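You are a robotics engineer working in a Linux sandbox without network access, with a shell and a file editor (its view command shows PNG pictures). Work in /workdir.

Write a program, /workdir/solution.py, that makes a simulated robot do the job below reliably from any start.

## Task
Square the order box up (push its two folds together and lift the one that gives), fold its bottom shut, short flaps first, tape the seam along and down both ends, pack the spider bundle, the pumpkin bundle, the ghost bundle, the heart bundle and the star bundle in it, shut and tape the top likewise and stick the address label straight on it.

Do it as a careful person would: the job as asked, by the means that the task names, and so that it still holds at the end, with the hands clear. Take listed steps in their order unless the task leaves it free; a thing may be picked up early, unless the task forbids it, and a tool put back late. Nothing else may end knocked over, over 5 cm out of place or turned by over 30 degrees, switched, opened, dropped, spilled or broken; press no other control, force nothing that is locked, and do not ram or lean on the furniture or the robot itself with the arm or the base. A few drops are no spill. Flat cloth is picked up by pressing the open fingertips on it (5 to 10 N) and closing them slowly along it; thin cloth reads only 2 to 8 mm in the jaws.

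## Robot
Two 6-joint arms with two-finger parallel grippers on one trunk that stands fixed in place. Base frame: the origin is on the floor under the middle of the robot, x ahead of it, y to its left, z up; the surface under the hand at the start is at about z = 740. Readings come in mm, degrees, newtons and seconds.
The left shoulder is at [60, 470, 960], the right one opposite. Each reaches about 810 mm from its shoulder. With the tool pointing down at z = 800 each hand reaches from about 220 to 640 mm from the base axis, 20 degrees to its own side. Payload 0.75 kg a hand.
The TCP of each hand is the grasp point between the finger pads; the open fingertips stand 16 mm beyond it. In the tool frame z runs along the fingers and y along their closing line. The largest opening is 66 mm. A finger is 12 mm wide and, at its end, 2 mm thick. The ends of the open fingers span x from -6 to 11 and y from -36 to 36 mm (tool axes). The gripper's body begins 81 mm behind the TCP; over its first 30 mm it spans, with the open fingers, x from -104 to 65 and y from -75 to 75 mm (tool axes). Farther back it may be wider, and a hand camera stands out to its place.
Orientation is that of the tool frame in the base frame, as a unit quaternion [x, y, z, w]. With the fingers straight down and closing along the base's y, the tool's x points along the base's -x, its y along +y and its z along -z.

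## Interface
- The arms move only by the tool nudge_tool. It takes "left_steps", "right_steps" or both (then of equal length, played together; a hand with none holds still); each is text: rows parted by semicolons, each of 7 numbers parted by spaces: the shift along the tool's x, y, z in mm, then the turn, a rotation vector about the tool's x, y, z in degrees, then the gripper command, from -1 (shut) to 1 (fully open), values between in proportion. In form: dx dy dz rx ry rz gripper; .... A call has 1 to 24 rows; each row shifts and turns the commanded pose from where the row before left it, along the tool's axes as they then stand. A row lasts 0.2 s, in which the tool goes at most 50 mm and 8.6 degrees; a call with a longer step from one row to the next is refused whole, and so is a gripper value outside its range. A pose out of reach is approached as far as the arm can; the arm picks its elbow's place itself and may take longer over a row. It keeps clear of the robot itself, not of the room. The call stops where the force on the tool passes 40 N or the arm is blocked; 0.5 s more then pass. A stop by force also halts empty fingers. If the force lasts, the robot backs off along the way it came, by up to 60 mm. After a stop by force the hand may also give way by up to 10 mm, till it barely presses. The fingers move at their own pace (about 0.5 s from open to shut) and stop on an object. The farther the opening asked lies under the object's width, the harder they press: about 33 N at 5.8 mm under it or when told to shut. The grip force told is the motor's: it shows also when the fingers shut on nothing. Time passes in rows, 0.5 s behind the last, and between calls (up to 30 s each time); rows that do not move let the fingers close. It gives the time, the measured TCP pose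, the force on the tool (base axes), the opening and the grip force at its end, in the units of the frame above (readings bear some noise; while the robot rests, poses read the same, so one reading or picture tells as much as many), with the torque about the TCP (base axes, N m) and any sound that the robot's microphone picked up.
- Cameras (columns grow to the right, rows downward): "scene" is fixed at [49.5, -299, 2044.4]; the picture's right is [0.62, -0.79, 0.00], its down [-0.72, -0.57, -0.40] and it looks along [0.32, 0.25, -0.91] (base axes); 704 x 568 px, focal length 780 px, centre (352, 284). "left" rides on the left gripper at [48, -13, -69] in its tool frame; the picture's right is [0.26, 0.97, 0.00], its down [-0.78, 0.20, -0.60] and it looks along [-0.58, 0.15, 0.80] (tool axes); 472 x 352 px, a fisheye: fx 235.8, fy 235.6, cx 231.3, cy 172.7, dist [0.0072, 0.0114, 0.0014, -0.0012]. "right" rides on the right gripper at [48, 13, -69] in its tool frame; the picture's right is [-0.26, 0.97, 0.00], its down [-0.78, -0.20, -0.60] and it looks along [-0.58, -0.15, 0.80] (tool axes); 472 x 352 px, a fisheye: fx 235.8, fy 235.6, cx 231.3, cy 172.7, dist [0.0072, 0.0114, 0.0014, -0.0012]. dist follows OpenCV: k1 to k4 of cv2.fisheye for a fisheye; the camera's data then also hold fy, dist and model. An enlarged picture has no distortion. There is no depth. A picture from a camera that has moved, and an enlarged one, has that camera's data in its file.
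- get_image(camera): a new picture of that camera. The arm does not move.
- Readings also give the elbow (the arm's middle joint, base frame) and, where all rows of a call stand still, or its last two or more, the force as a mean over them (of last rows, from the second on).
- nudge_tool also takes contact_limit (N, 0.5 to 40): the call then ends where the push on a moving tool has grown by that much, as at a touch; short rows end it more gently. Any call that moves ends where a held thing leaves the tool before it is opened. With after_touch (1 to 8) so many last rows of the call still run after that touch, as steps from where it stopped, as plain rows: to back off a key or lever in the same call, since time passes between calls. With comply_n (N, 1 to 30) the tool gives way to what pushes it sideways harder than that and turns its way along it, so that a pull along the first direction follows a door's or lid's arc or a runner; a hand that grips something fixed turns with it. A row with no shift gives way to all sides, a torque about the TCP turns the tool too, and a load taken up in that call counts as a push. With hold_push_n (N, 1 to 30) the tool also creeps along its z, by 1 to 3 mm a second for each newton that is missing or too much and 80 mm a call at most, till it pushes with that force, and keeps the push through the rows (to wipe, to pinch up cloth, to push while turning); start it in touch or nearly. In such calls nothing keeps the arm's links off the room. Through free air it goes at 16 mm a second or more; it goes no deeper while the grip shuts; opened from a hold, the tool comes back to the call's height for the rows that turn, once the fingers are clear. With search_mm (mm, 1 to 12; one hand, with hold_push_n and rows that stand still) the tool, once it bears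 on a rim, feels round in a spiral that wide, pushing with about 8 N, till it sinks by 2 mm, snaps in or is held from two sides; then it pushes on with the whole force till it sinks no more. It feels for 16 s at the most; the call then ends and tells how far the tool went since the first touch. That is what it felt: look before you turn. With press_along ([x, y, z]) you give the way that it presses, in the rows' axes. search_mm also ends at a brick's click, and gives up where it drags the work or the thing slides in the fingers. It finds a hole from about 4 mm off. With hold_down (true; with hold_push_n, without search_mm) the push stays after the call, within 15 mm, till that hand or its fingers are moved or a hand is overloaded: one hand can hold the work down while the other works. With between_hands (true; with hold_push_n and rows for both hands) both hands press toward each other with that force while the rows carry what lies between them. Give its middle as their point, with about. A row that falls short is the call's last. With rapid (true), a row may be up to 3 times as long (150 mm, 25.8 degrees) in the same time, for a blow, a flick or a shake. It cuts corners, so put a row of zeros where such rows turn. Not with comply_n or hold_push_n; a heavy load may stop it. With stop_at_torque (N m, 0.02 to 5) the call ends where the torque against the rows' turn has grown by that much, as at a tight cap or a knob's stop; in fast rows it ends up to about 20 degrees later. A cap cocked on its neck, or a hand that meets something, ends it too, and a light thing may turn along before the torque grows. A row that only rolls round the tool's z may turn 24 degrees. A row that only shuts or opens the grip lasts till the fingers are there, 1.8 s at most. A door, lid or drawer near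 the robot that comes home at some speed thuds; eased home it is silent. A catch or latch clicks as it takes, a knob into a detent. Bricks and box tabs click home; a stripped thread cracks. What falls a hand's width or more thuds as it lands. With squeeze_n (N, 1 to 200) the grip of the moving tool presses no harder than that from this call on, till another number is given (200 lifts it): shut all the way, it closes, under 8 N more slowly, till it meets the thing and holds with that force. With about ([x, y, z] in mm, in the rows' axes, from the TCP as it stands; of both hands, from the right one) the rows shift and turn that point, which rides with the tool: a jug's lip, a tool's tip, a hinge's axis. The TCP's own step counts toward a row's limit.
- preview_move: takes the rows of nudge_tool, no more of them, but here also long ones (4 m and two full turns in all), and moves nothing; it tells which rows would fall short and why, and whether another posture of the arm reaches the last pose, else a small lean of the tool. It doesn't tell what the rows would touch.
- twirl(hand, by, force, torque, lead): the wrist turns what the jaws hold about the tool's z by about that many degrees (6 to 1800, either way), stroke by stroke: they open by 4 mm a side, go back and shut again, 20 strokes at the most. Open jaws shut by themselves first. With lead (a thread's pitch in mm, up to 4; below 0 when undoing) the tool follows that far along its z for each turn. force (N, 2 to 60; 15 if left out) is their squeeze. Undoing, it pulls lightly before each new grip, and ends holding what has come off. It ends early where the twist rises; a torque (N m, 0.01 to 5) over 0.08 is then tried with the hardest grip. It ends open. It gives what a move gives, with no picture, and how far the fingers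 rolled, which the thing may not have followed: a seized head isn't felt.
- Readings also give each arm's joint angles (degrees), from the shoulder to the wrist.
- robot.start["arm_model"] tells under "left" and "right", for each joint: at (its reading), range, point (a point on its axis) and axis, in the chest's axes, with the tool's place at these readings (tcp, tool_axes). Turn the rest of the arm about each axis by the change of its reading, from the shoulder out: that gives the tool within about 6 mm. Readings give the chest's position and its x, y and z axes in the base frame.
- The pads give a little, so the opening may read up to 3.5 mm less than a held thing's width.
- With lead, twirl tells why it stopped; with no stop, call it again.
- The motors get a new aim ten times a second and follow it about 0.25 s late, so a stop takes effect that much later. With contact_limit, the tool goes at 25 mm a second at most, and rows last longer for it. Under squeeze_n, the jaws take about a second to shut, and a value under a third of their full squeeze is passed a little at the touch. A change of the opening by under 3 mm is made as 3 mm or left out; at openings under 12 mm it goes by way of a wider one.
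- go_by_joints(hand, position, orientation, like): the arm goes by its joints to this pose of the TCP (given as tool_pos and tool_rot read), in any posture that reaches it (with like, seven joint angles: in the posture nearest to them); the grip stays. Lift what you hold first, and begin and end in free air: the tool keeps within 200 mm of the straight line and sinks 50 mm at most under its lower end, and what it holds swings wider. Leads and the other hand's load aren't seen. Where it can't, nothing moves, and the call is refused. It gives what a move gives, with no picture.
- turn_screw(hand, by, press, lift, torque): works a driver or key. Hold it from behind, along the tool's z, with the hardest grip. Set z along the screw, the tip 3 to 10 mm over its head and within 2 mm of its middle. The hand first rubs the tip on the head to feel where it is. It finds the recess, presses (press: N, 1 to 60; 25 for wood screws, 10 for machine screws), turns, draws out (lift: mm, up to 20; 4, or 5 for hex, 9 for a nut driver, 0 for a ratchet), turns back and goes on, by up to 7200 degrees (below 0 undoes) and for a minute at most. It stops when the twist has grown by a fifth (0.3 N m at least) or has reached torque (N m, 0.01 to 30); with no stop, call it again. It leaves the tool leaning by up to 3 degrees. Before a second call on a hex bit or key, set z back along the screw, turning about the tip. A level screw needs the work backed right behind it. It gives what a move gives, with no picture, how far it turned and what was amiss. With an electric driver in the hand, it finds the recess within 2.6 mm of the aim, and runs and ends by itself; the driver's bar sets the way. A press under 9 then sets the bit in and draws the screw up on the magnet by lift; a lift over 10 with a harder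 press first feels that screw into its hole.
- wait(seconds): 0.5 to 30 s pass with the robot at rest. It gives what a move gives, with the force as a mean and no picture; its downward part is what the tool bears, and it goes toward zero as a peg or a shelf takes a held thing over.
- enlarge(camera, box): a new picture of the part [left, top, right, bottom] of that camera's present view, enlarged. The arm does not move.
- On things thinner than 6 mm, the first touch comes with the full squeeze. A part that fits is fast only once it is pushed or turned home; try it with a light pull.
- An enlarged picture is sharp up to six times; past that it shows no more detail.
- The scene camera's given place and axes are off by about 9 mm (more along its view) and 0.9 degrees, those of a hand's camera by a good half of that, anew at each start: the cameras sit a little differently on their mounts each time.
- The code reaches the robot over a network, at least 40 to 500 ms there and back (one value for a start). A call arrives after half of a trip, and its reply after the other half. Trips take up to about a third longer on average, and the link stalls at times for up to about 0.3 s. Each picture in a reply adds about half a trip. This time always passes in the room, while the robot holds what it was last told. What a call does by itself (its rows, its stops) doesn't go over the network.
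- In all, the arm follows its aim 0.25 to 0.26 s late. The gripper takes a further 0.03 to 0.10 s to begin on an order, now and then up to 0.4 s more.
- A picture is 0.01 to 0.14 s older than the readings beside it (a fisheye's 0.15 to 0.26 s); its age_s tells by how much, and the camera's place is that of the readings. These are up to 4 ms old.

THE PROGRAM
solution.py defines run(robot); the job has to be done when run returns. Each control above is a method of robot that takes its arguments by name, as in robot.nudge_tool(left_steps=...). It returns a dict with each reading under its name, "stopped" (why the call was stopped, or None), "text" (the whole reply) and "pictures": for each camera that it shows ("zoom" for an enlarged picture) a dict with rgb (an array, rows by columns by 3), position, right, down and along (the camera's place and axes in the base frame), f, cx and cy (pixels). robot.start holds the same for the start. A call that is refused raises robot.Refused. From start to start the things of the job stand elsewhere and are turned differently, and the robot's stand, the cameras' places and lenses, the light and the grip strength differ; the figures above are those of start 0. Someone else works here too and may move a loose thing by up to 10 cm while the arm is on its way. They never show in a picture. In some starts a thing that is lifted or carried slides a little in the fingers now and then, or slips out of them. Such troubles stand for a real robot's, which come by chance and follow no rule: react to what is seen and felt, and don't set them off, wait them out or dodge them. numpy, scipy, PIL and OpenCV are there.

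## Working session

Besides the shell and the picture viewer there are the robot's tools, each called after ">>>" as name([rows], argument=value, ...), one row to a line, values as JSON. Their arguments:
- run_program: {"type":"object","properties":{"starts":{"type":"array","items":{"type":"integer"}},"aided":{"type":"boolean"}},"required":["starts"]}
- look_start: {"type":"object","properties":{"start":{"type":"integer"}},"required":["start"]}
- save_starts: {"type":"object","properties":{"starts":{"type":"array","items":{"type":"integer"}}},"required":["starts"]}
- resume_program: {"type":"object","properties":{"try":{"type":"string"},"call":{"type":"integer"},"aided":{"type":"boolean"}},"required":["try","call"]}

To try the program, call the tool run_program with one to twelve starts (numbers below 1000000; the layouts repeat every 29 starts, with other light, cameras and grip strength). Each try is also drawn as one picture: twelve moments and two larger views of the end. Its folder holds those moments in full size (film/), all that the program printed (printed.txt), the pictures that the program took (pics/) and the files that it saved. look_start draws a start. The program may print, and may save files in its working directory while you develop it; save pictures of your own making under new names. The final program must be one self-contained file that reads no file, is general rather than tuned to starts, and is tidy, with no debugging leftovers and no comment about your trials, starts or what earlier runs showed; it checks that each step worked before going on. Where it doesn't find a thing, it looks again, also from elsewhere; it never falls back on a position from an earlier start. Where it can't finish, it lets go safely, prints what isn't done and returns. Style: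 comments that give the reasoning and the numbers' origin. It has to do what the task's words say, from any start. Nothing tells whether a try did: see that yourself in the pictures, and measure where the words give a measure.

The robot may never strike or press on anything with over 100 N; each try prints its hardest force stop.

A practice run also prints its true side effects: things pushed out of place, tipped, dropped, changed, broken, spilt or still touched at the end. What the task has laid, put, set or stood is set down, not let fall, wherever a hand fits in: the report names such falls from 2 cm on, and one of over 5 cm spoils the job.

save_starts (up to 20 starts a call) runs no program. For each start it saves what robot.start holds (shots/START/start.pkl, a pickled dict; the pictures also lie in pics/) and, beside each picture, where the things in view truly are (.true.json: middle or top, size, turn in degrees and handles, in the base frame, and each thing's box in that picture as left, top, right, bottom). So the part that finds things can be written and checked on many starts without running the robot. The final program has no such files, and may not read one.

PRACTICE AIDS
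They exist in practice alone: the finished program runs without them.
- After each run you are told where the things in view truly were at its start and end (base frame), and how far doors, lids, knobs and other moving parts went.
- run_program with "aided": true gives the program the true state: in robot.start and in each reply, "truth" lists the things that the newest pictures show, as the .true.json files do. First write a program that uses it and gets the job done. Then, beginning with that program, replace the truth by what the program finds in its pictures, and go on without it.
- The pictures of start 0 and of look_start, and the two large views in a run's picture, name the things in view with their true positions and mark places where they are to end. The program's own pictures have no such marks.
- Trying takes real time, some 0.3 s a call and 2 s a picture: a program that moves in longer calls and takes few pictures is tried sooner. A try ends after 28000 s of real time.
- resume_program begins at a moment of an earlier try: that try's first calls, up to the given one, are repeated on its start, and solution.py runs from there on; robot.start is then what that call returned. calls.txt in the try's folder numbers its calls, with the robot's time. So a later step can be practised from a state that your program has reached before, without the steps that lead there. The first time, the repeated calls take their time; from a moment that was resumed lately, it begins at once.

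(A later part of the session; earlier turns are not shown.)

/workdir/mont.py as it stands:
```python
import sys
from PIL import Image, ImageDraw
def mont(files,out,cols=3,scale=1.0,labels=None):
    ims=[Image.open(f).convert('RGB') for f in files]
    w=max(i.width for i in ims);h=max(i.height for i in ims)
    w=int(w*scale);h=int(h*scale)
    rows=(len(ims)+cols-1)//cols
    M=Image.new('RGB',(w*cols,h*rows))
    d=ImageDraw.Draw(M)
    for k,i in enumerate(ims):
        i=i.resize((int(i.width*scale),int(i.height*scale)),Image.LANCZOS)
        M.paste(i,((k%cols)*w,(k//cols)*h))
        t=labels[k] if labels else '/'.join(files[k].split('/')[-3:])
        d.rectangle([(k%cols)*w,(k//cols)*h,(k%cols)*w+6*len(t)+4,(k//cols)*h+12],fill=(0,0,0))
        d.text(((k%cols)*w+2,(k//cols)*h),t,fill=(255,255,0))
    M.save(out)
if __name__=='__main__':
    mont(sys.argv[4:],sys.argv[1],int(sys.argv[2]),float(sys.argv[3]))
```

```bash
cd /workdir; ls -R runs/003_start0; cat runs/003_start0/calls.txt; cut -c1-600 runs/003_start0/printed.txt | head -60
```

```text
runs/003_start0:
calls.txt
film
film.png
pics
printed.txt
solution.py

runs/003_start0/film:
00_0s.png
01_0s.png
02_6s.png
03_6s.png
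04_6s.png
05_6s.png
06_6s.png
07_6s.png
08_6s.png
09_6s.png
10_7s.png
11_7s.png

runs/003_start0/pics:
000_left.json
000_left.png
000_right.json
000_right.png
000_scene.json
000_scene.png
001_zoom.json
001_zoom.png
002_zoom.json
002_zoom.png
003_zoom.json
003_zoom.png
004_zoom.json
004_zoom.png
005_zoom.json
005_zoom.png
006_zoom.json
006_zoom.png
007_zoom.json
007_zoom.png
008_zoom.json
008_zoom.png
011_scene.json
011_scene.png
012_right.json
012_right.png
013_zoom.json
013_zoom.png
1 0.1 s enlarge
2 0.6 s enlarge
3 1.0 s enlarge
4 1.4 s enlarge
5 1.9 s enlarge
6 2.2 s enlarge
7 2.7 s enlarge
8 3.1 s enlarge
9 5.6 s nudge_tool
10 5.9 s get_image
11 6.3 s get_image
12 6.7 s enlarge
[{'name': 'order box', 'centre': [457.0, -23.0, 742.0], 'size': [220.0, 91.0, 4.0], 'yaw': -78.0, 'tilt': 0, 'foot_top_z': [740.0, 743.0]}, {'name': 'spider bundle', 'centre': [563.0, 216.0, 769.0], 'size': [80.0, 55.0, 30.0], 'yaw': -96.0, 'tilt': 0, 'foot_top_z': [753.0, 784.0]}, {'name': 'order box inside', 'top': [418.0, -32.0, 818.0], 'size': [208.0, 138.0], 'yaw': -78.0}, {'name': 'pumpkin bundle', 'centre': [476.0, 273.0, 769.0], 'size': [55.0, 62.0, 30.0], 'yaw': -96.0, 'tilt': 0, 'foot_top_z': [753.0, 784.0]}, {'name': 'ghost bundle', 'centre': [466.0, 179.0, 769.0], 'size': [55.0, 65
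2.18 times; it has an f, cx and cy of its own {'position': array([  49.5, -299. , 2044.4]), 'right': array([ 0.6193, -0.7851,  0.    ]), 'down': array([-0.7179, -0.5663, -0.4048]), 'along': array([ 0.3178,  0.2507, -0.9144]), 'f': 1704.6, 'cx': 137.9, 'cy': 554.9, 'age_s': 0.035, 'rgb': (568, 704, 3)}
4.73 times; it has an f, cx and cy of its own {'position': array([  49.5, -299. , 2044.4]), 'right': array([ 0.6193, -0.7851,  0.    ]), 'down': array([-0.7179, -0.5663, -0.4048]), 'along': array([ 0.3178,  0.2507, -0.9144]), 'f': 3693.3, 'cx': 77.5, 'cy': 1202.3, 'age_s': 0.041, 'rgb': (568, 704, 3)}
4.37 times; it has an f, cx and cy of its own {'position': array([  49.5, -299. , 2044.4]), 'right': array([ 0.6193, -0.7851,  0.    ]), 'down': array([-0.7179, -0.5663, -0.4048]), 'along': array([ 0.3178,  0.2507, -0.9144]), 'f': 3409.2, 'cx': -360.2, 'cy': 847.6, 'age_s': 0.016, 'rgb': (568, 704, 3)}
4.37 times; it has an f, cx and cy of its own {'position': array([  49.5, -299. , 2044.4]), 'right': array([ 0.6193, -0.7851,  0.    ]), 'down': array([-0.7179, -0.5663, -0.4048]), 'along': array([ 0.3178,  0.2507, -0.9144]), 'f': 3409.2, 'cx': 164.1, 'cy': 803.9, 'age_s': 0.022, 'rgb': (568, 704, 3)}
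4.37 times; it has an f, cx and cy of its own {'position': array([  49.5, -299. , 2044.4]), 'right': array([ 0.6193, -0.7851,  0.    ]), 'down': array([-0.7179, -0.5663, -0.4048]), 'along': array([ 0.3178,  0.2507, -0.9144]), 'f': 3409.2, 'cx': -163.6, 'cy': 541.8, 'age_s': 0.031, 'rgb': (568, 704, 3)}
3.38 times; it has an f, cx and cy of its own {'position': array([  49.5, -299. , 2044.4]), 'right': array([ 0.6193, -0.7851,  0.    ]), 'down': array([-0.7179, -0.5663, -0.4048]), 'along': array([ 0.3178,  0.2507, -0.9144]), 'f': 2638.1, 'cx': -351.2, 'cy': -392.2, 'age_s': 0.031, 'rgb': (568, 704, 3)}
4.73 times; it has an f, cx and cy of its own {'position': array([  49.5, -299. , 2044.4]), 'right': array([ 0.6193, -0.7851,  0.    ]), 'down': array([-0.7179, -0.5663, -0.4048]), 'along': array([ 0.3178,  0.2507, -0.9144]), 'f': 3693.3, 'cx': -656.2, 'cy': 160.9, 'age_s': 0.046, 'rgb': (568, 704, 3)}
3.34 times; it has an f, cx and cy of its own {'position': array([  49.5, -299. , 2044.4]), 'right': array([ 0.6193, -0.7851,  0.    ]), 'down': array([-0.7179, -0.5663, -0.4048]), 'along': array([ 0.3178,  0.2507, -0.9144]), 'f': 2607.1, 'cx': 642.7, 'cy': 397.6, 'age_s': 0.036, 'rgb': (568, 704, 3)}
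time: 5.6
left_tool_pos: [377.9, 268.3, 1035.8]
left_tool_rot: [0.0, 1.0, 0.004, -0.005]
left_wrist_force: [-0.1, 0.8, -0.5]
left_wrist_torque: [-0.03, -0.01, -0.02]
left_width: 65.9
left_grasp_force: 0.1
left_joint angles: [32.4, 3.9, 0.0, 89.9, 0.0, 87.0, 32.3]
left_elbow: [127.0, 427.0, 1255.0]
right_tool_pos: [288.9, -319.1, 1053.5]
right_tool_rot: [-0.001, 1.0, -0.003, -0.004]
right_wrist_force: [2.9, 2.2, 1.7]
right_wrist_torque: [-0.06, -0.08, 0.0]
right_width: 65.9
right_grasp_force: 0.1
right_joint angles: [33.3, -15.6, 0.0, 107.9, 0.1, 88.3, 33.2]
right_elbow: [40.0, -482.9, 1264.9]
right joints allow a turn about the tool's z of: [140.0, -200.0]
chest position: [-0.0, -0.0, 959.9]
chest axes: [[1.0, 0.0, 0.0], [0.0, 1.0, 0.0], [0.0, 0.0, 1.0]]
dict_keys(['stopped', 'text', 'time', 'left_tool_pos', 'left_tool_rot', 'left_wrist_force', 'left_wrist_torque', 'left_width', 'left_grasp_force', 'left_joint angles', 'left_elbow', 'right_tool_pos', 'right_tool_rot', 'right_wrist_force', 'right_wrist_torque', 'right_width', 'right_grasp_force', 'right_joint angles', 'right_elbow', "right joints allow a turn about the tool's z of", 'chest position', 'chest axes', 'truth', 'pictures'])
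dict_keys([])
taken
dict_keys(['stopped', 'text', 'taken', 'truth', 'pictures'])
[{'name': 'order box', 'centre': [457.0, -23.0, 742.0], 'size': [220.0, 91.0, 4.0], 'yaw': -78.0, 'tilt': 0, 'foot_top_z': [740.0, 743.0]}, {'name': 'spider bundle', 'centre': [563.0, 216.0, 769.0], 'size': [80.0, 55.0, 30.0], 'yaw': -96.0, 'tilt': 0, 'foot_top_z': [753.0, 784.0]}, {'name': 'order box inside', 'top': [418.0, -32.0, 818.0], 'size': [208.0, 138.0], 'yaw': -78.0}, {'name': 'pumpkin bundle', 'centre': [476.0, 273.0, 769.0], 'size': [55.0, 62.0, 30.0], 'yaw': -96.0, 'tilt': 0, 'foot_top_z': [753.0, 784.0]}, {'name': 'ghost bundle', 'centre': [466.0, 179.0, 769.0], 'size': [55.0, 65
```

```bash
cd /workdir; python3 mont.py v/a.png 2 1 runs/003_start0/pics/00{2,3,4,5}_zoom.png; python3 mont.py v/b.png 2 1 runs/003_start0/pics/00{6,7,8}_zoom.png runs/003_start0/pics/013_zoom.png
```

```text
(no output)
```

View /workdir/v/a.png

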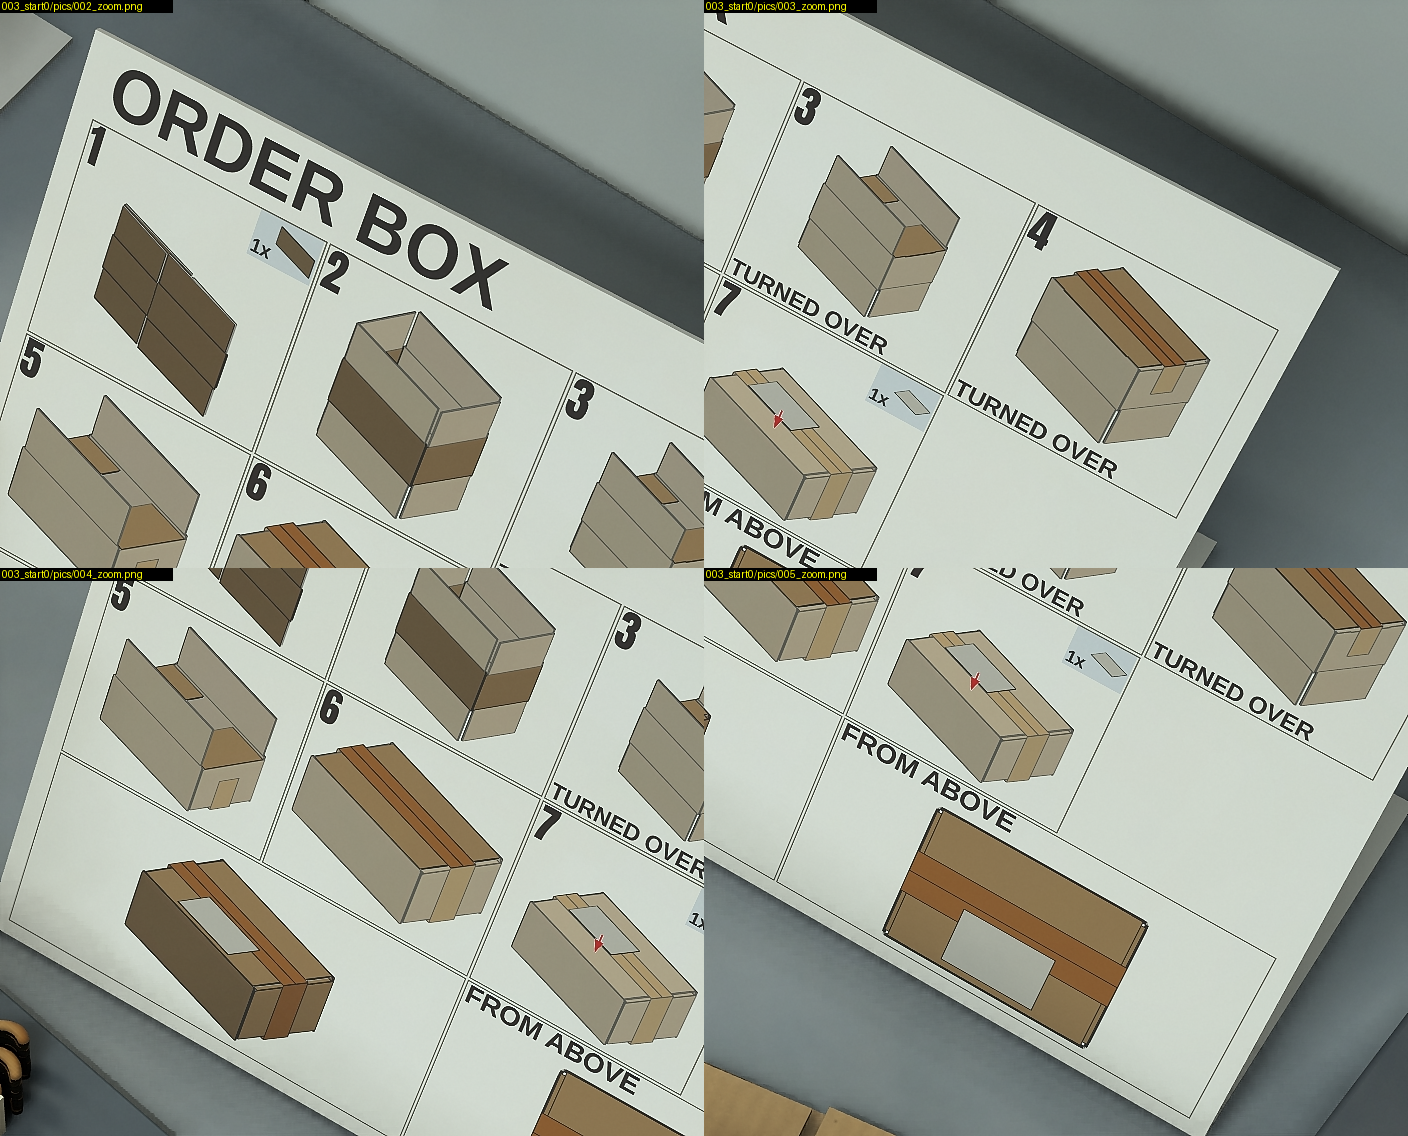

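View /workdir/v/b.png

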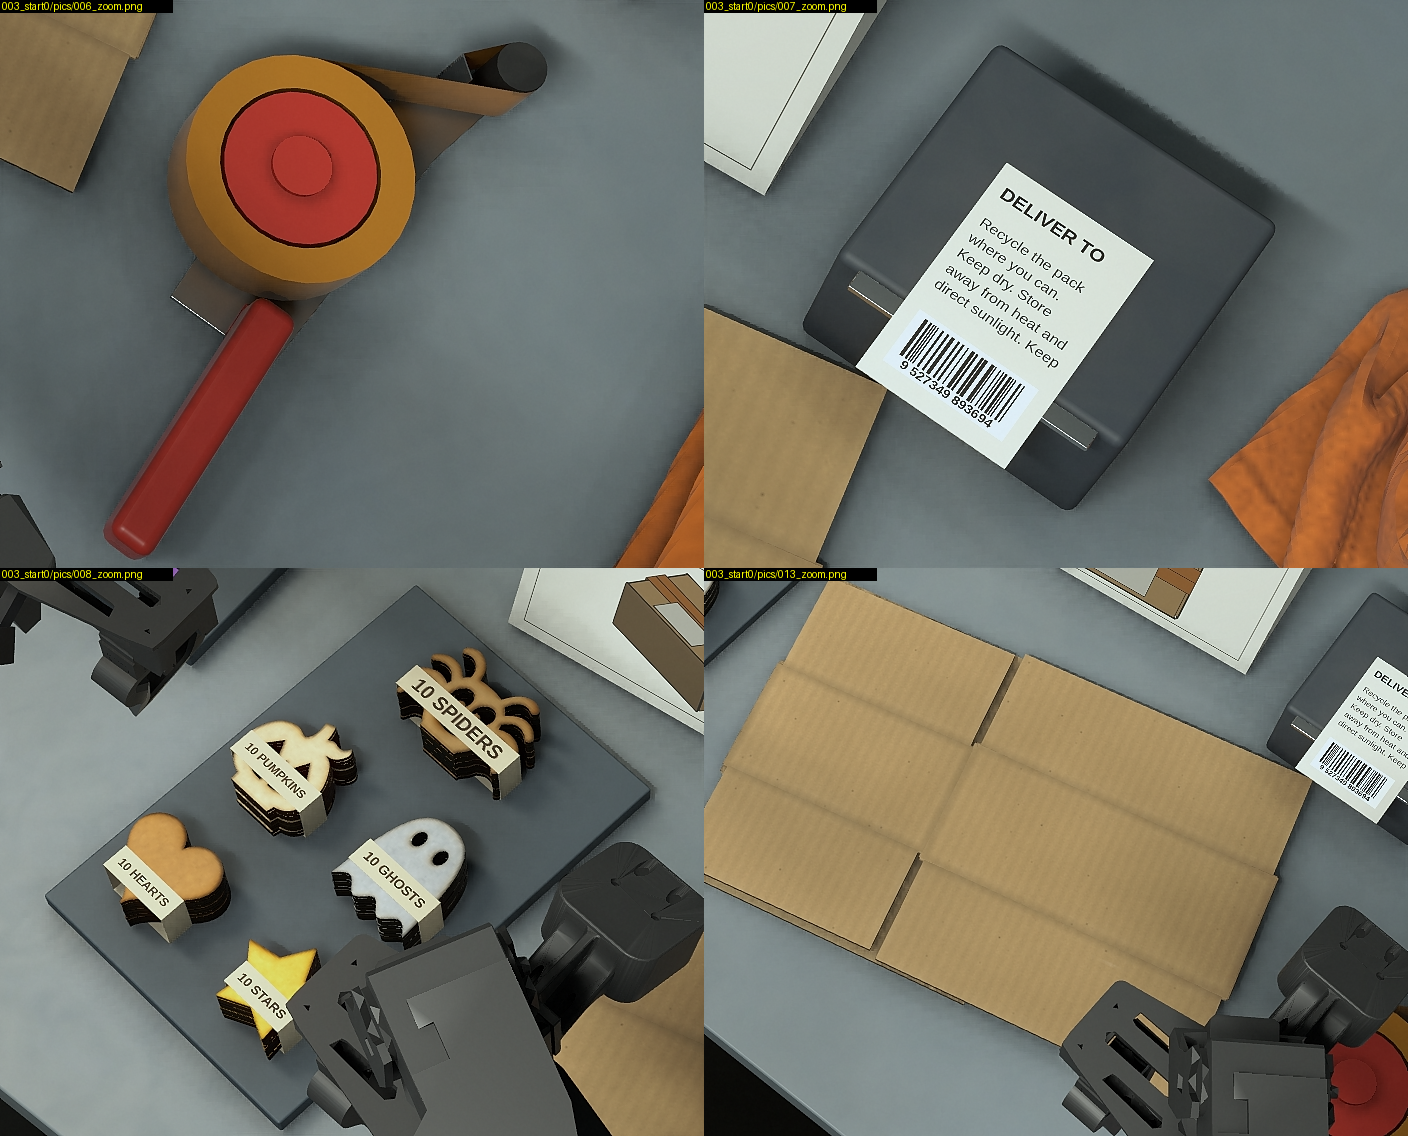

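View /workdir/runs/003_start0/film.png

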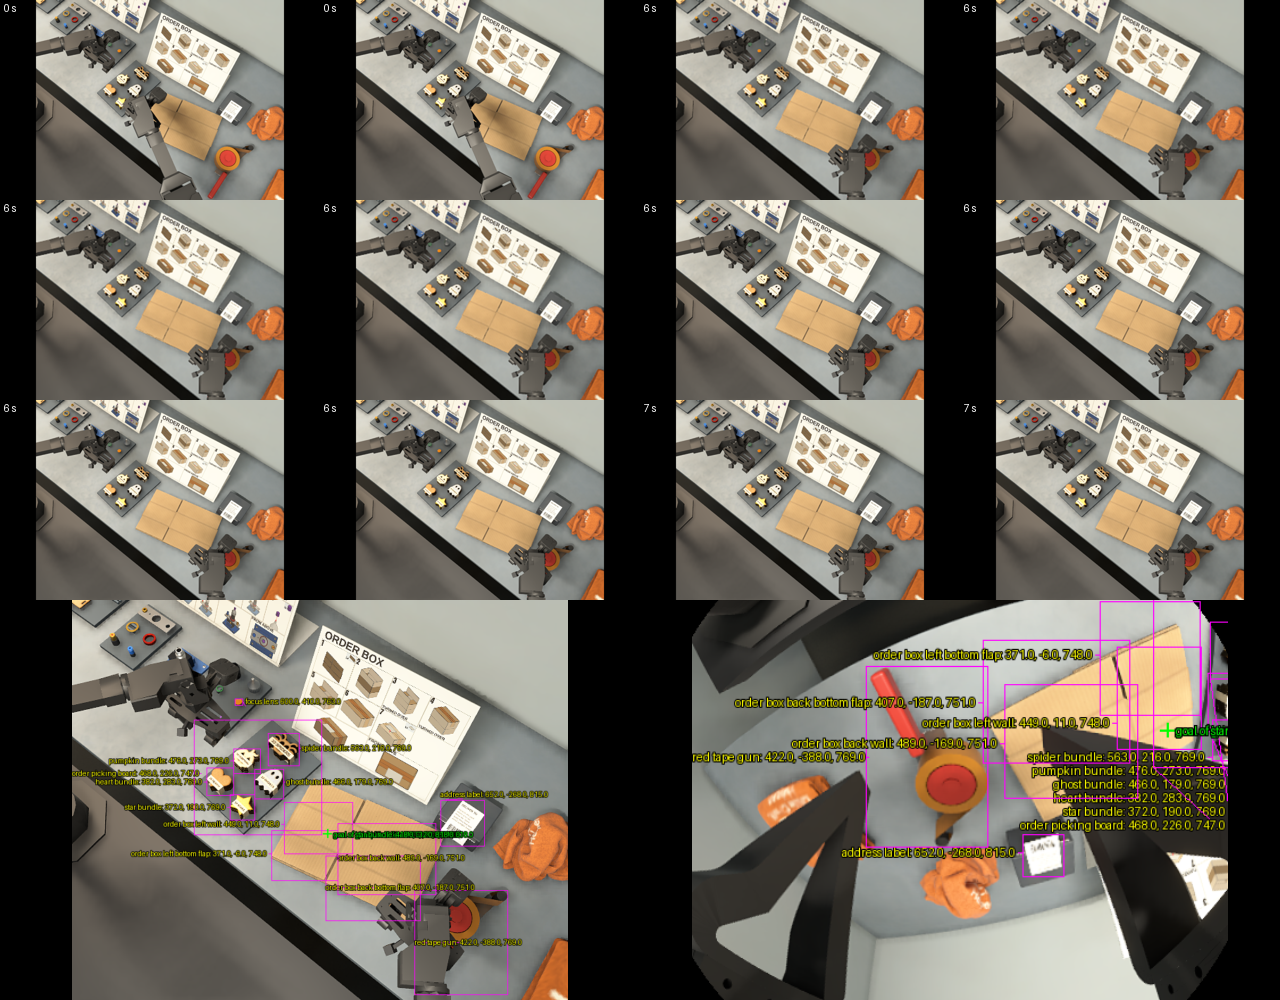

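```bash
cd /workdir
python3 - <<'E'
import json,pickle,numpy as np
for s in range(29):
    t={}
    for c in ('scene','left','right'):
        for x in json.load(open(f'shots/{s}/pics/000_{c}.true.json'))['things']: t.setdefault(x['name'],x)
    d=pickle.load(open(f'shots/{s}/start.pkl','rb'))
    def f(n):
        x=t.get(n)
        if not x: return '-'
        c=(x.get('centre') or x.get('top'))
        return '%d,%d,%d/%s'%(c[0],c[1],c[2],x.get('yaw'))
    p=d['pictures']['scene']
    print(s,'in',f('order box inside'),'lab',f('address label'),'brd',f('order picking board'),'gun',[f(n) for n in t if 'tape' in n],'cam',p['position'],p['along'].round(2),round(p['f']),p['rgb'].shape[:2],d['pictures']['left']['rgb'].shape[:2], round(d['pictures']['left']['f']), d['left_elbow'][2], d['arm_model']['left']['point'][1], d['chest position'])
E
```

```text
0 in 418,-32,818/-78.0 lab 652,-268,815/-90.0 brd 468,226,747/-96.0 gun [] cam [  49.5 -299.  2044.4] [ 0.32  0.25 -0.91] 780 (568, 704) (352, 472) 236 1255.0 [60.0, 470.0, 0.0] [-0.0, -0.0, 959.9]
1 in 453,-16,818/-96.0 lab 665,-248,815/-103.0 brd 562,211,747/92.0 gun [] cam [ 214.6  -93.4 1707.1] [ 0.35  0.18 -0.92] 652 (568, 704) (352, 472) 236 1243.9 [60.0, 470.0, 0.0] [0.2, 0.1, 960.0]
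2 in 410,-84,818/-102.0 lab 649,-312,815/-86.0 brd 358,233,747/8.0 gun [] cam [ 126.7   52.4 1747.6] [ 0.29 -0.04 -0.96] 770 (568, 704) (352, 472) 236 1252.0 [60.0, 470.0, 0.0] [-0.0, -0.0, 960.1]
3 in 410,-107,818/-107.0 lab 624,-300,815/-93.0 brd 455,187,747/-95.0 gun [] cam [ 347.5  266.6 1740.6] [ 0.13 -0.23 -0.96] 582 (568, 704) (352, 472) 236 1235.9 [60.0, 470.0, 0.0] [-0.3, 0.1, 959.9]
4 in 435,-77,818/-110.0 lab 647,-310,815/-60.0 brd 445,195,747/-90.0 gun [] cam [ 185.1  324.  2069.8] [ 0.23 -0.2  -0.95] 776 (568, 704) (352, 472) 236 1244.0 [60.0, 470.0, 0.0] [0.1, 0.0, 960.0]
5 in 359,-38,818/-117.0 lab 570,-317,815/-56.0 brd 394,204,747/-92.0 gun [] cam [  46.2  -30.1 1735. ] [ 0.37  0.03 -0.93] 628 (568, 704) (352, 472) 236 1258.1 [60.0, 470.0, 0.0] [-0.2, -0.1, 959.9]
6 in 400,-48,818/-107.0 lab 608,-302,815/-87.0 brd 455,190,747/-89.0 gun [] cam [ 280.7   76.2 1760.1] [ 0.11 -0.02 -0.99] 502 (568, 704) (352, 472) 236 1249.0 [60.0, 470.0, 0.0] [-0.2, -0.1, 960.1]
7 in 433,-171,818/-111.0 lab 623,-391,815/-89.0 brd 510,63,747/-98.0 gun [] cam [ 421.1 -383.2 1680.1] [ 0.06  0.27 -0.96] 628 (568, 704) (352, 472) 236 1211.2 [60.0, 470.0, 0.0] [0.1, 0.1, 959.9]
8 in 415,-198,818/-120.0 lab 639,-380,815/-88.0 brd 439,93,747/-91.0 gun [] cam [ 381.2 -386.3 1729.4] [ 0.03  0.25 -0.97] 618 (568, 704) (352, 472) 236 1236.0 [60.0, 470.0, 0.0] [-0.1, 0.1, 960.0]
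9 in 535,-129,818/-159.0 lab 632,-390,815/-90.0 brd 347,152,747/-179.0 gun [] cam [ 236.7  262.3 1752.4] [ 0.16 -0.24 -0.96] 513 (568, 704) (352, 472) 236 1241.0 [60.0, 470.0, 0.0] [0.0, 0.1, 960.2]
10 in 381,-80,818/-101.0 lab 601,-364,815/-91.0 brd 412,163,747/90.0 gun [] cam [ 160.3 -118.9 1745.3] [ 0.27  0.1  -0.96] 656 (568, 704) (352, 472) 236 1236.0 [60.0, 470.0, 0.0] [0.1, 0.0, 960.0]
11 in 377,3,818/-90.0 lab 571,-184,815/-96.0 brd 395,295,747/-90.0 gun [] cam [ 170.4  338.5 1723.8] [ 0.24 -0.15 -0.96] 545 (568, 704) (352, 472) 236 1244.0 [60.0, 470.0, 0.0] [0.1, -0.0, 960.0]
12 in 440,-109,818/-96.0 lab 610,-295,815/-96.0 brd 442,179,747/104.0 gun [] cam [ 341.2 -663.  1479.1] [ 0.12  0.7  -0.71] 575 (568, 704) (352, 472) 236 1221.0 [60.0, 470.0, 0.0] [-0.1, 0.1, 960.0]
13 in 457,-1,818/-89.0 lab 655,-239,815/-103.0 brd 512,238,747/-91.0 gun [] cam [ 265.2 -105.9 1739.7] [ 0.26  0.19 -0.95] 678 (568, 704) (352, 472) 236 1248.0 [60.0, 470.0, 0.0] [0.0, 0.1, 960.2]
14 in 443,-61,818/-95.0 lab 665,-283,815/-90.0 brd 497,188,747/-89.0 gun [] cam [ 3.564e+02 -7.000e-01  1.757e+03] [ 0.08 -0.01 -1.  ] 534 (568, 704) (352, 472) 236 1236.9 [60.0, 470.0, 0.0] [-0.0, -0.1, 960.1]
15 in 453,-6,818/-110.0 lab 639,-268,815/-87.0 brd 451,254,747/-94.0 gun [] cam [ 106.1  111.1 1747.2] [ 0.3  -0.04 -0.95] 663 (568, 704) (352, 472) 236 1265.2 [60.0, 470.0, 0.0] [0.1, 0.0, 960.0]
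16 in 406,-88,818/-82.0 lab 629,-278,815/-91.0 brd - gun [] cam [ 228.8  309.3 1900.4] [ 0.21 -0.29 -0.93] 780 (568, 704) (352, 472) 236 1257.0 [60.0, 470.0, 0.0] [0.1, -0.0, 960.0]
17 in 404,-107,818/-88.0 lab 628,-270,815/-93.0 brd 372,209,747/171.0 gun [] cam [ 314.8  684.2 1515.1] [ 0.05 -0.69 -0.72] 668 (568, 704) (352, 472) 236 1243.0 [60.0, 470.0, 0.0] [-0.1, 0.1, 960.1]
18 in 402,-81,818/-109.0 lab 590,-318,815/-88.0 brd 408,211,747/-90.0 gun [] cam [ 255.1  212.  1764.8] [ 0.18 -0.11 -0.98] 504 (568, 704) (352, 472) 236 1245.0 [60.0, 470.0, 0.0] [-0.0, 0.1, 960.3]
19 in 424,-8,818/-91.0 lab 654,-234,815/-113.0 brd 450,241,747/-97.0 gun [] cam [ 377.9  343.4 1739.4] [ 0.11 -0.28 -0.95] 634 (568, 704) (352, 472) 236 1261.1 [60.0, 470.0, 0.0] [-0.0, -0.0, 960.1]
20 in 375,-172,818/-113.0 lab 579,-416,815/-68.0 brd 436,98,747/-91.0 gun [] cam [  33.7  -31.4 2075.7] [ 0.27 -0.05 -0.96] 780 (568, 704) (352, 472) 236 1220.2 [60.0, 470.0, 0.0] [0.0, -0.1, 960.0]
21 in 441,-64,818/-70.0 lab 652,-331,815/-89.0 brd 437,207,747/-88.0 gun [] cam [ 309.2  -19.3 1794.4] [ 0.1  -0.02 -0.99] 524 (568, 704) (352, 472) 236 1254.1 [60.0, 470.0, 0.0] [-0.0, -0.1, 960.1]
22 in 476,29,818/-118.0 lab 614,-194,815/-109.0 brd 413,264,747/95.0 gun [] cam [ 201.7  195.1 1720.6] [ 0.22 -0.05 -0.97] 633 (568, 704) (352, 472) 236 1252.9 [60.0, 470.0, 0.0] [-0.1, 0.2, 960.1]
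23 in 423,-57,818/-121.0 lab 612,-294,815/-96.0 brd 357,259,747/6.0 gun [] cam [ 238.9  119.5 1743.3] [ 0.2  -0.09 -0.98] 531 (568, 704) (352, 472) 236 1246.8 [60.0, 470.0, 0.0] [0.0, -0.1, 959.9]
24 in 352,-107,818/-109.0 lab 590,-340,815/-78.0 brd 418,155,747/-87.0 gun [] cam [ 155.1  -90.4 1751.9] [ 0.22  0.03 -0.97] 677 (568, 704) (352, 472) 236 1243.1 [60.0, 470.0, 0.0] [0.1, -0.0, 960.2]
25 in 352,62,818/-114.0 lab 569,-200,815/-100.0 brd 386,296,747/-90.0 gun [] cam [ 111.4  147.9 1768.5] [ 0.23 -0.04 -0.97] 640 (568, 704) (352, 472) 236 1263.1 [60.0, 470.0, 0.0] [0.1, 0.2, 960.0]
26 in 394,-137,818/-97.0 lab 629,-368,815/-77.0 brd 478,131,747/105.0 gun [] cam [ 398.4  255.7 1695. ] [ 0.06 -0.32 -0.95] 638 (568, 704) (352, 472) 236 1239.0 [60.0, 470.0, 0.0] [0.1, 0.0, 960.0]
27 in 437,-8,818/-87.0 lab 703,-240,815/-104.0 brd 464,244,747/-88.0 gun [] cam [ 362.2 -196.8 1758.9] [ 0.09  0.27 -0.96] 648 (568, 704) (352, 472) 236 1258.9 [60.0, 470.0, 0.0] [0.0, 0.1, 959.8]
28 in 418,-2,818/-89.0 lab 619,-249,815/-96.0 brd 456,258,747/-90.0 gun [] cam [ 144.5  168.5 1723.8] [ 0.27 -0.05 -0.96] 542 (568, 704) (352, 472) 236 1248.0 [60.0, 470.0, 0.0] [0.1, -0.1, 960.2]
```

```bash
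cd /workdir; python3 mont.py v/a.png 4 0.66 shots/{7,8,9,10,11,12,13,14,15,16,17,18}/pics/000_scene.png;  python3 mont.py v/b.png 4 0.66 shots/{19,20,21,22,23,24,25,26,27,28}/pics/000_scene.png
```

```text
(no output)
```

View /workdir/v/a.png

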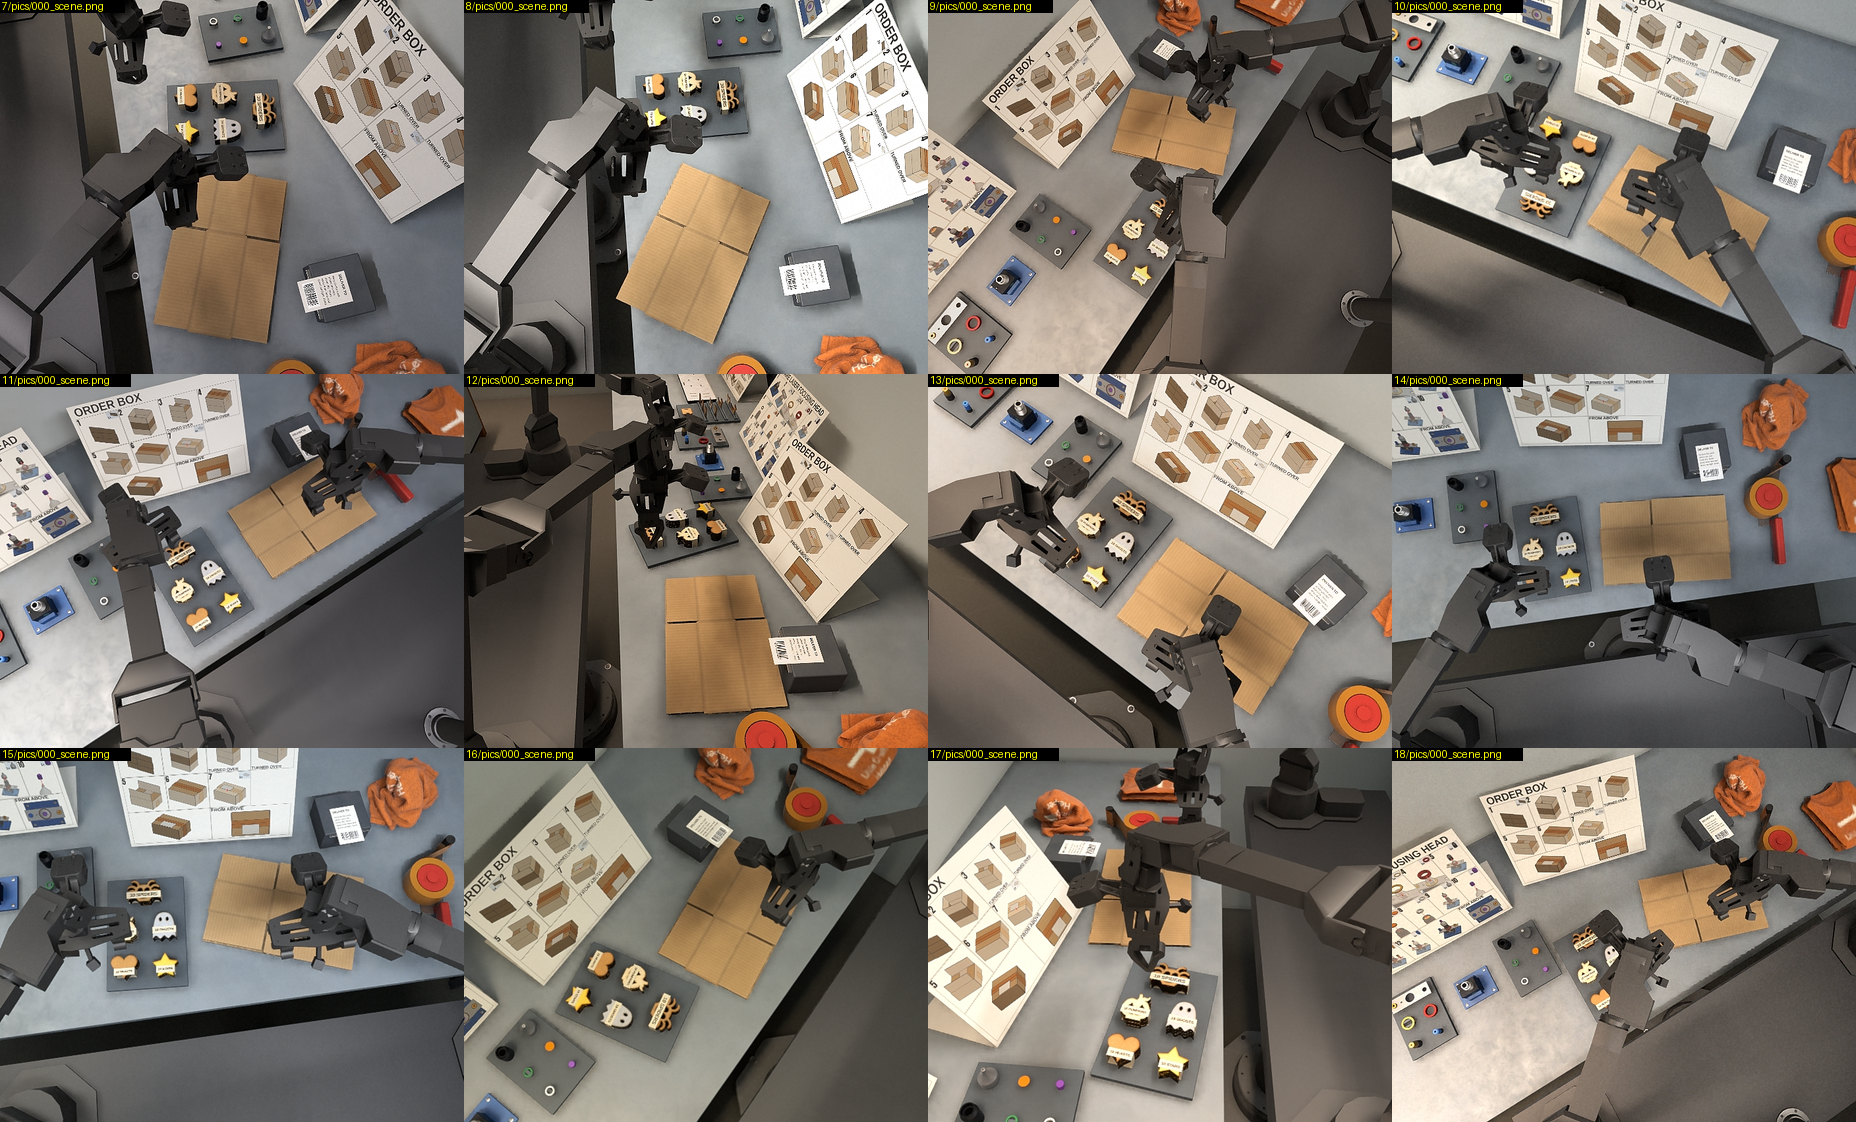

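View /workdir/v/b.png

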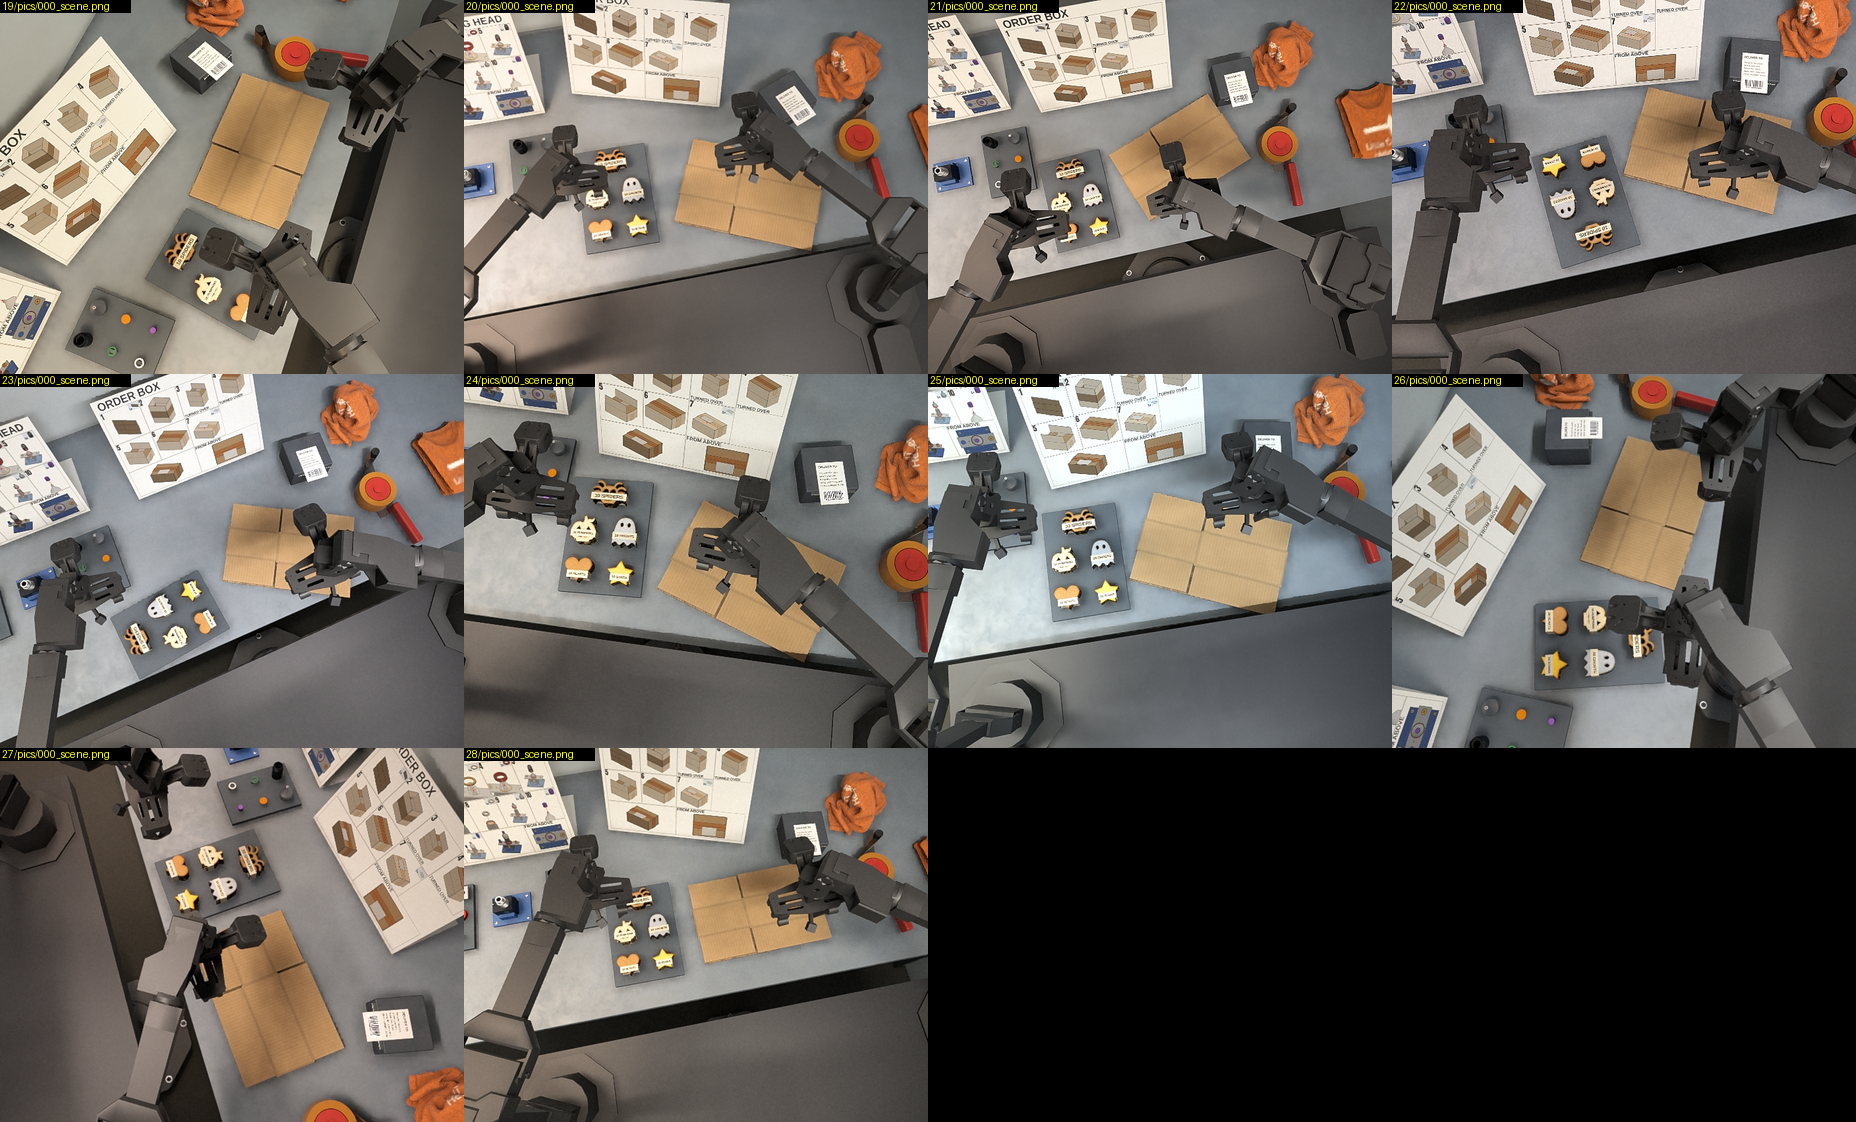

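```bash
mkdir -p /workdir/dev; cd /workdir; cat > dev/base.py <<'E'
import math
import numpy as np
import cv2
from scipy.spatial.transform import Rotation as Rot, Slerp

np.set_printoptions(precision=1, suppress=True, linewidth=200)
X, Y, Z = np.eye(3)
HANDS = ('left', 'right')

def unit(v):
    v = np.asarray(v, float)
    return v / np.linalg.norm(v)

def rot(axis, deg):
    return Rot.from_rotvec(unit(axis) * math.radians(deg)).as_matrix()

def frame(z, y=None, x=None):
    z = unit(z)
    if y is not None:
        y = unit(np.asarray(y, float) - z * np.dot(y, z)); x = np.cross(y, z)
    else:
        x = unit(np.asarray(x, float) - z * np.dot(x, z)); y = np.cross(z, x)
    return np.column_stack([x, y, z])

def rotvec(R):
    return np.degrees(Rot.from_matrix(R).as_rotvec())

def heading(deg):
    return np.array([math.cos(math.radians(deg)), math.sin(math.radians(deg)), 0.0])

SHOULDER = {'left': np.array([60.0, 470.0, 960.0]), 'right': np.array([60.0, -470.0, 960.0])}
UPPER, FORE, TOOL = 305.9, 300.0, 199.7
LIM = np.array([[-175, 175], [-104, 70], [2, 178], [-175, 175], [-105, 126], [-175, 175]], float)

def fk(hand, q):
    s = -1 if hand == 'left' else 1
    A = rot(Z, s * q[0])
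    B = A @ rot(Y, q[1])
    elbow = SHOULDER[hand] + B @ np.array([60.0, 0, 300.0])
    C = B @ rot(Y, q[2] - 90)
    wrist = elbow + C @ np.array([FORE, 0, 0])
    D = C @ rot(X, s * q[3]) @ rot(Y, q[4]) @ rot(X, s * q[5])
    R = D @ np.array([[0, 0, 1.0], [0, 1, 0], [-1, 0, 0]])
    return wrist + TOOL * R[:, 2], R, elbow, wrist

def ik(hand, p, R):
    """Both wrist postures (or none) that reach the pose."""
    s = -1 if hand == 'left' else 1
    w = np.asarray(p, float) - TOOL * R[:, 2] - SHOULDER[hand]
    q0 = math.degrees(math.atan2(w[1], w[0]))
    r, d = math.hypot(w[0], w[1]), np.linalg.norm(w)
    if d > UPPER + FORE - 0.1 or d < 60:
        return []
    a = math.degrees(math.atan2(r, w[2]))
    b = math.degrees(math.acos((UPPER ** 2 + d * d - FORE ** 2) / (2 * UPPER * d)))
    c = math.degrees(math.acos((UPPER ** 2 + FORE ** 2 - d * d) / (2 * UPPER * FORE)))
    q1 = a - b - 11.31
    q2 = 180 - c + 11.31
    C = rot(Z, q0) @ rot(Y, q1 + q2 - 90)
    M = C.T @ R @ np.array([[0, 0, 1.0], [0, 1, 0], [-1, 0, 0]]).T
    q4 = math.degrees(math.acos(np.clip(M[0, 0], -1, 1)))
    q3 = math.degrees(math.atan2(M[1, 0], -M[2, 0]))
    q5 = math.degrees(math.atan2(M[0, 1], M[0, 2]))
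    wrap = lambda t: (t + 180) % 360 - 180
    return [np.array([s * q0, q1, q2, s * q3, q4, s * q5]),
            np.array([s * q0, q1, q2, wrap(s * q3 + 180), -q4, wrap(s * q5 + 180)])]
E
python3 - <<'E'
import sys; sys.path.insert(0,'dev')
from base import *
import pickle
for s in (0,5):
  d=pickle.load(open(f'shots/{s}/start.pkl','rb'))
  for h in HANDS:
    q=np.delete(np.array(d['arm_model'][h]['at']),2)
    p,R,e,w=fk(h,q)
    R0=Rot.from_quat(d[h+'_tool_rot']).as_matrix()
    print(p,d[h+'_tool_pos'],rotvec(R.T@R0),e,d[h+'_elbow'],q,ik(h,p,R))
E
```

```text
[ 378.4  268.2 1035.8] [378.1, 268.6, 1035.9] [-0.  -0.1 -0.1] [ 127.9  427.  1255.2] [127.0, 427.0, 1255.0] [32.4  3.9 89.8 -0.  87.  32.3] [array([32.4,  3.9, 89.8, -0. , 87. , 32.3]), array([  32.4,    3.9,   89.8,  180. ,  -87. , -147.7])]
[ 287.2  -38.4 1051.5] [287.1, -38.7, 1051.6] [-0.1 -0.1  0. ] [ 151.3 -296.6 1194.9] [150.9, -297.0, 1195.0] [ 62.2  28.5  50.7   0.  101.7  62.1] [array([ 62.2,  28.5,  50.6,   0. , 101.7,  62.1]), array([  62.2,   28.5,   50.6, -180. , -101.7, -117.9])]
[ 341.9  241.4 1002.4] [341.5, 241.7, 1002.3] [ 0.1 -0.  -0. ] [ 114.4  425.9 1257.8] [114.1, 426.1, 1258.1] [39.1  1.9 98.8 -0.1 79.8 38.9] [array([39.1,  1.9, 98.8, -0.1, 79.8, 38.9]), array([  39.1,    1.9,   98.8,  179.9,  -79.8, -141.1])]
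[ 332.4 -120.8 1024.4] [332.2, -121.0, 1024.5] [-0.1 -0.1 -0. ] [ 149.5 -355.6 1229.3] [148.9, -355.9, 1229.0] [52.  17.  74.   0.1 89.7 51.9] [array([52. , 17. , 73.9,  0.1, 89.7, 51.9]), array([  52. ,   17. ,   73.9, -179.9,  -89.7, -128.1])]
```

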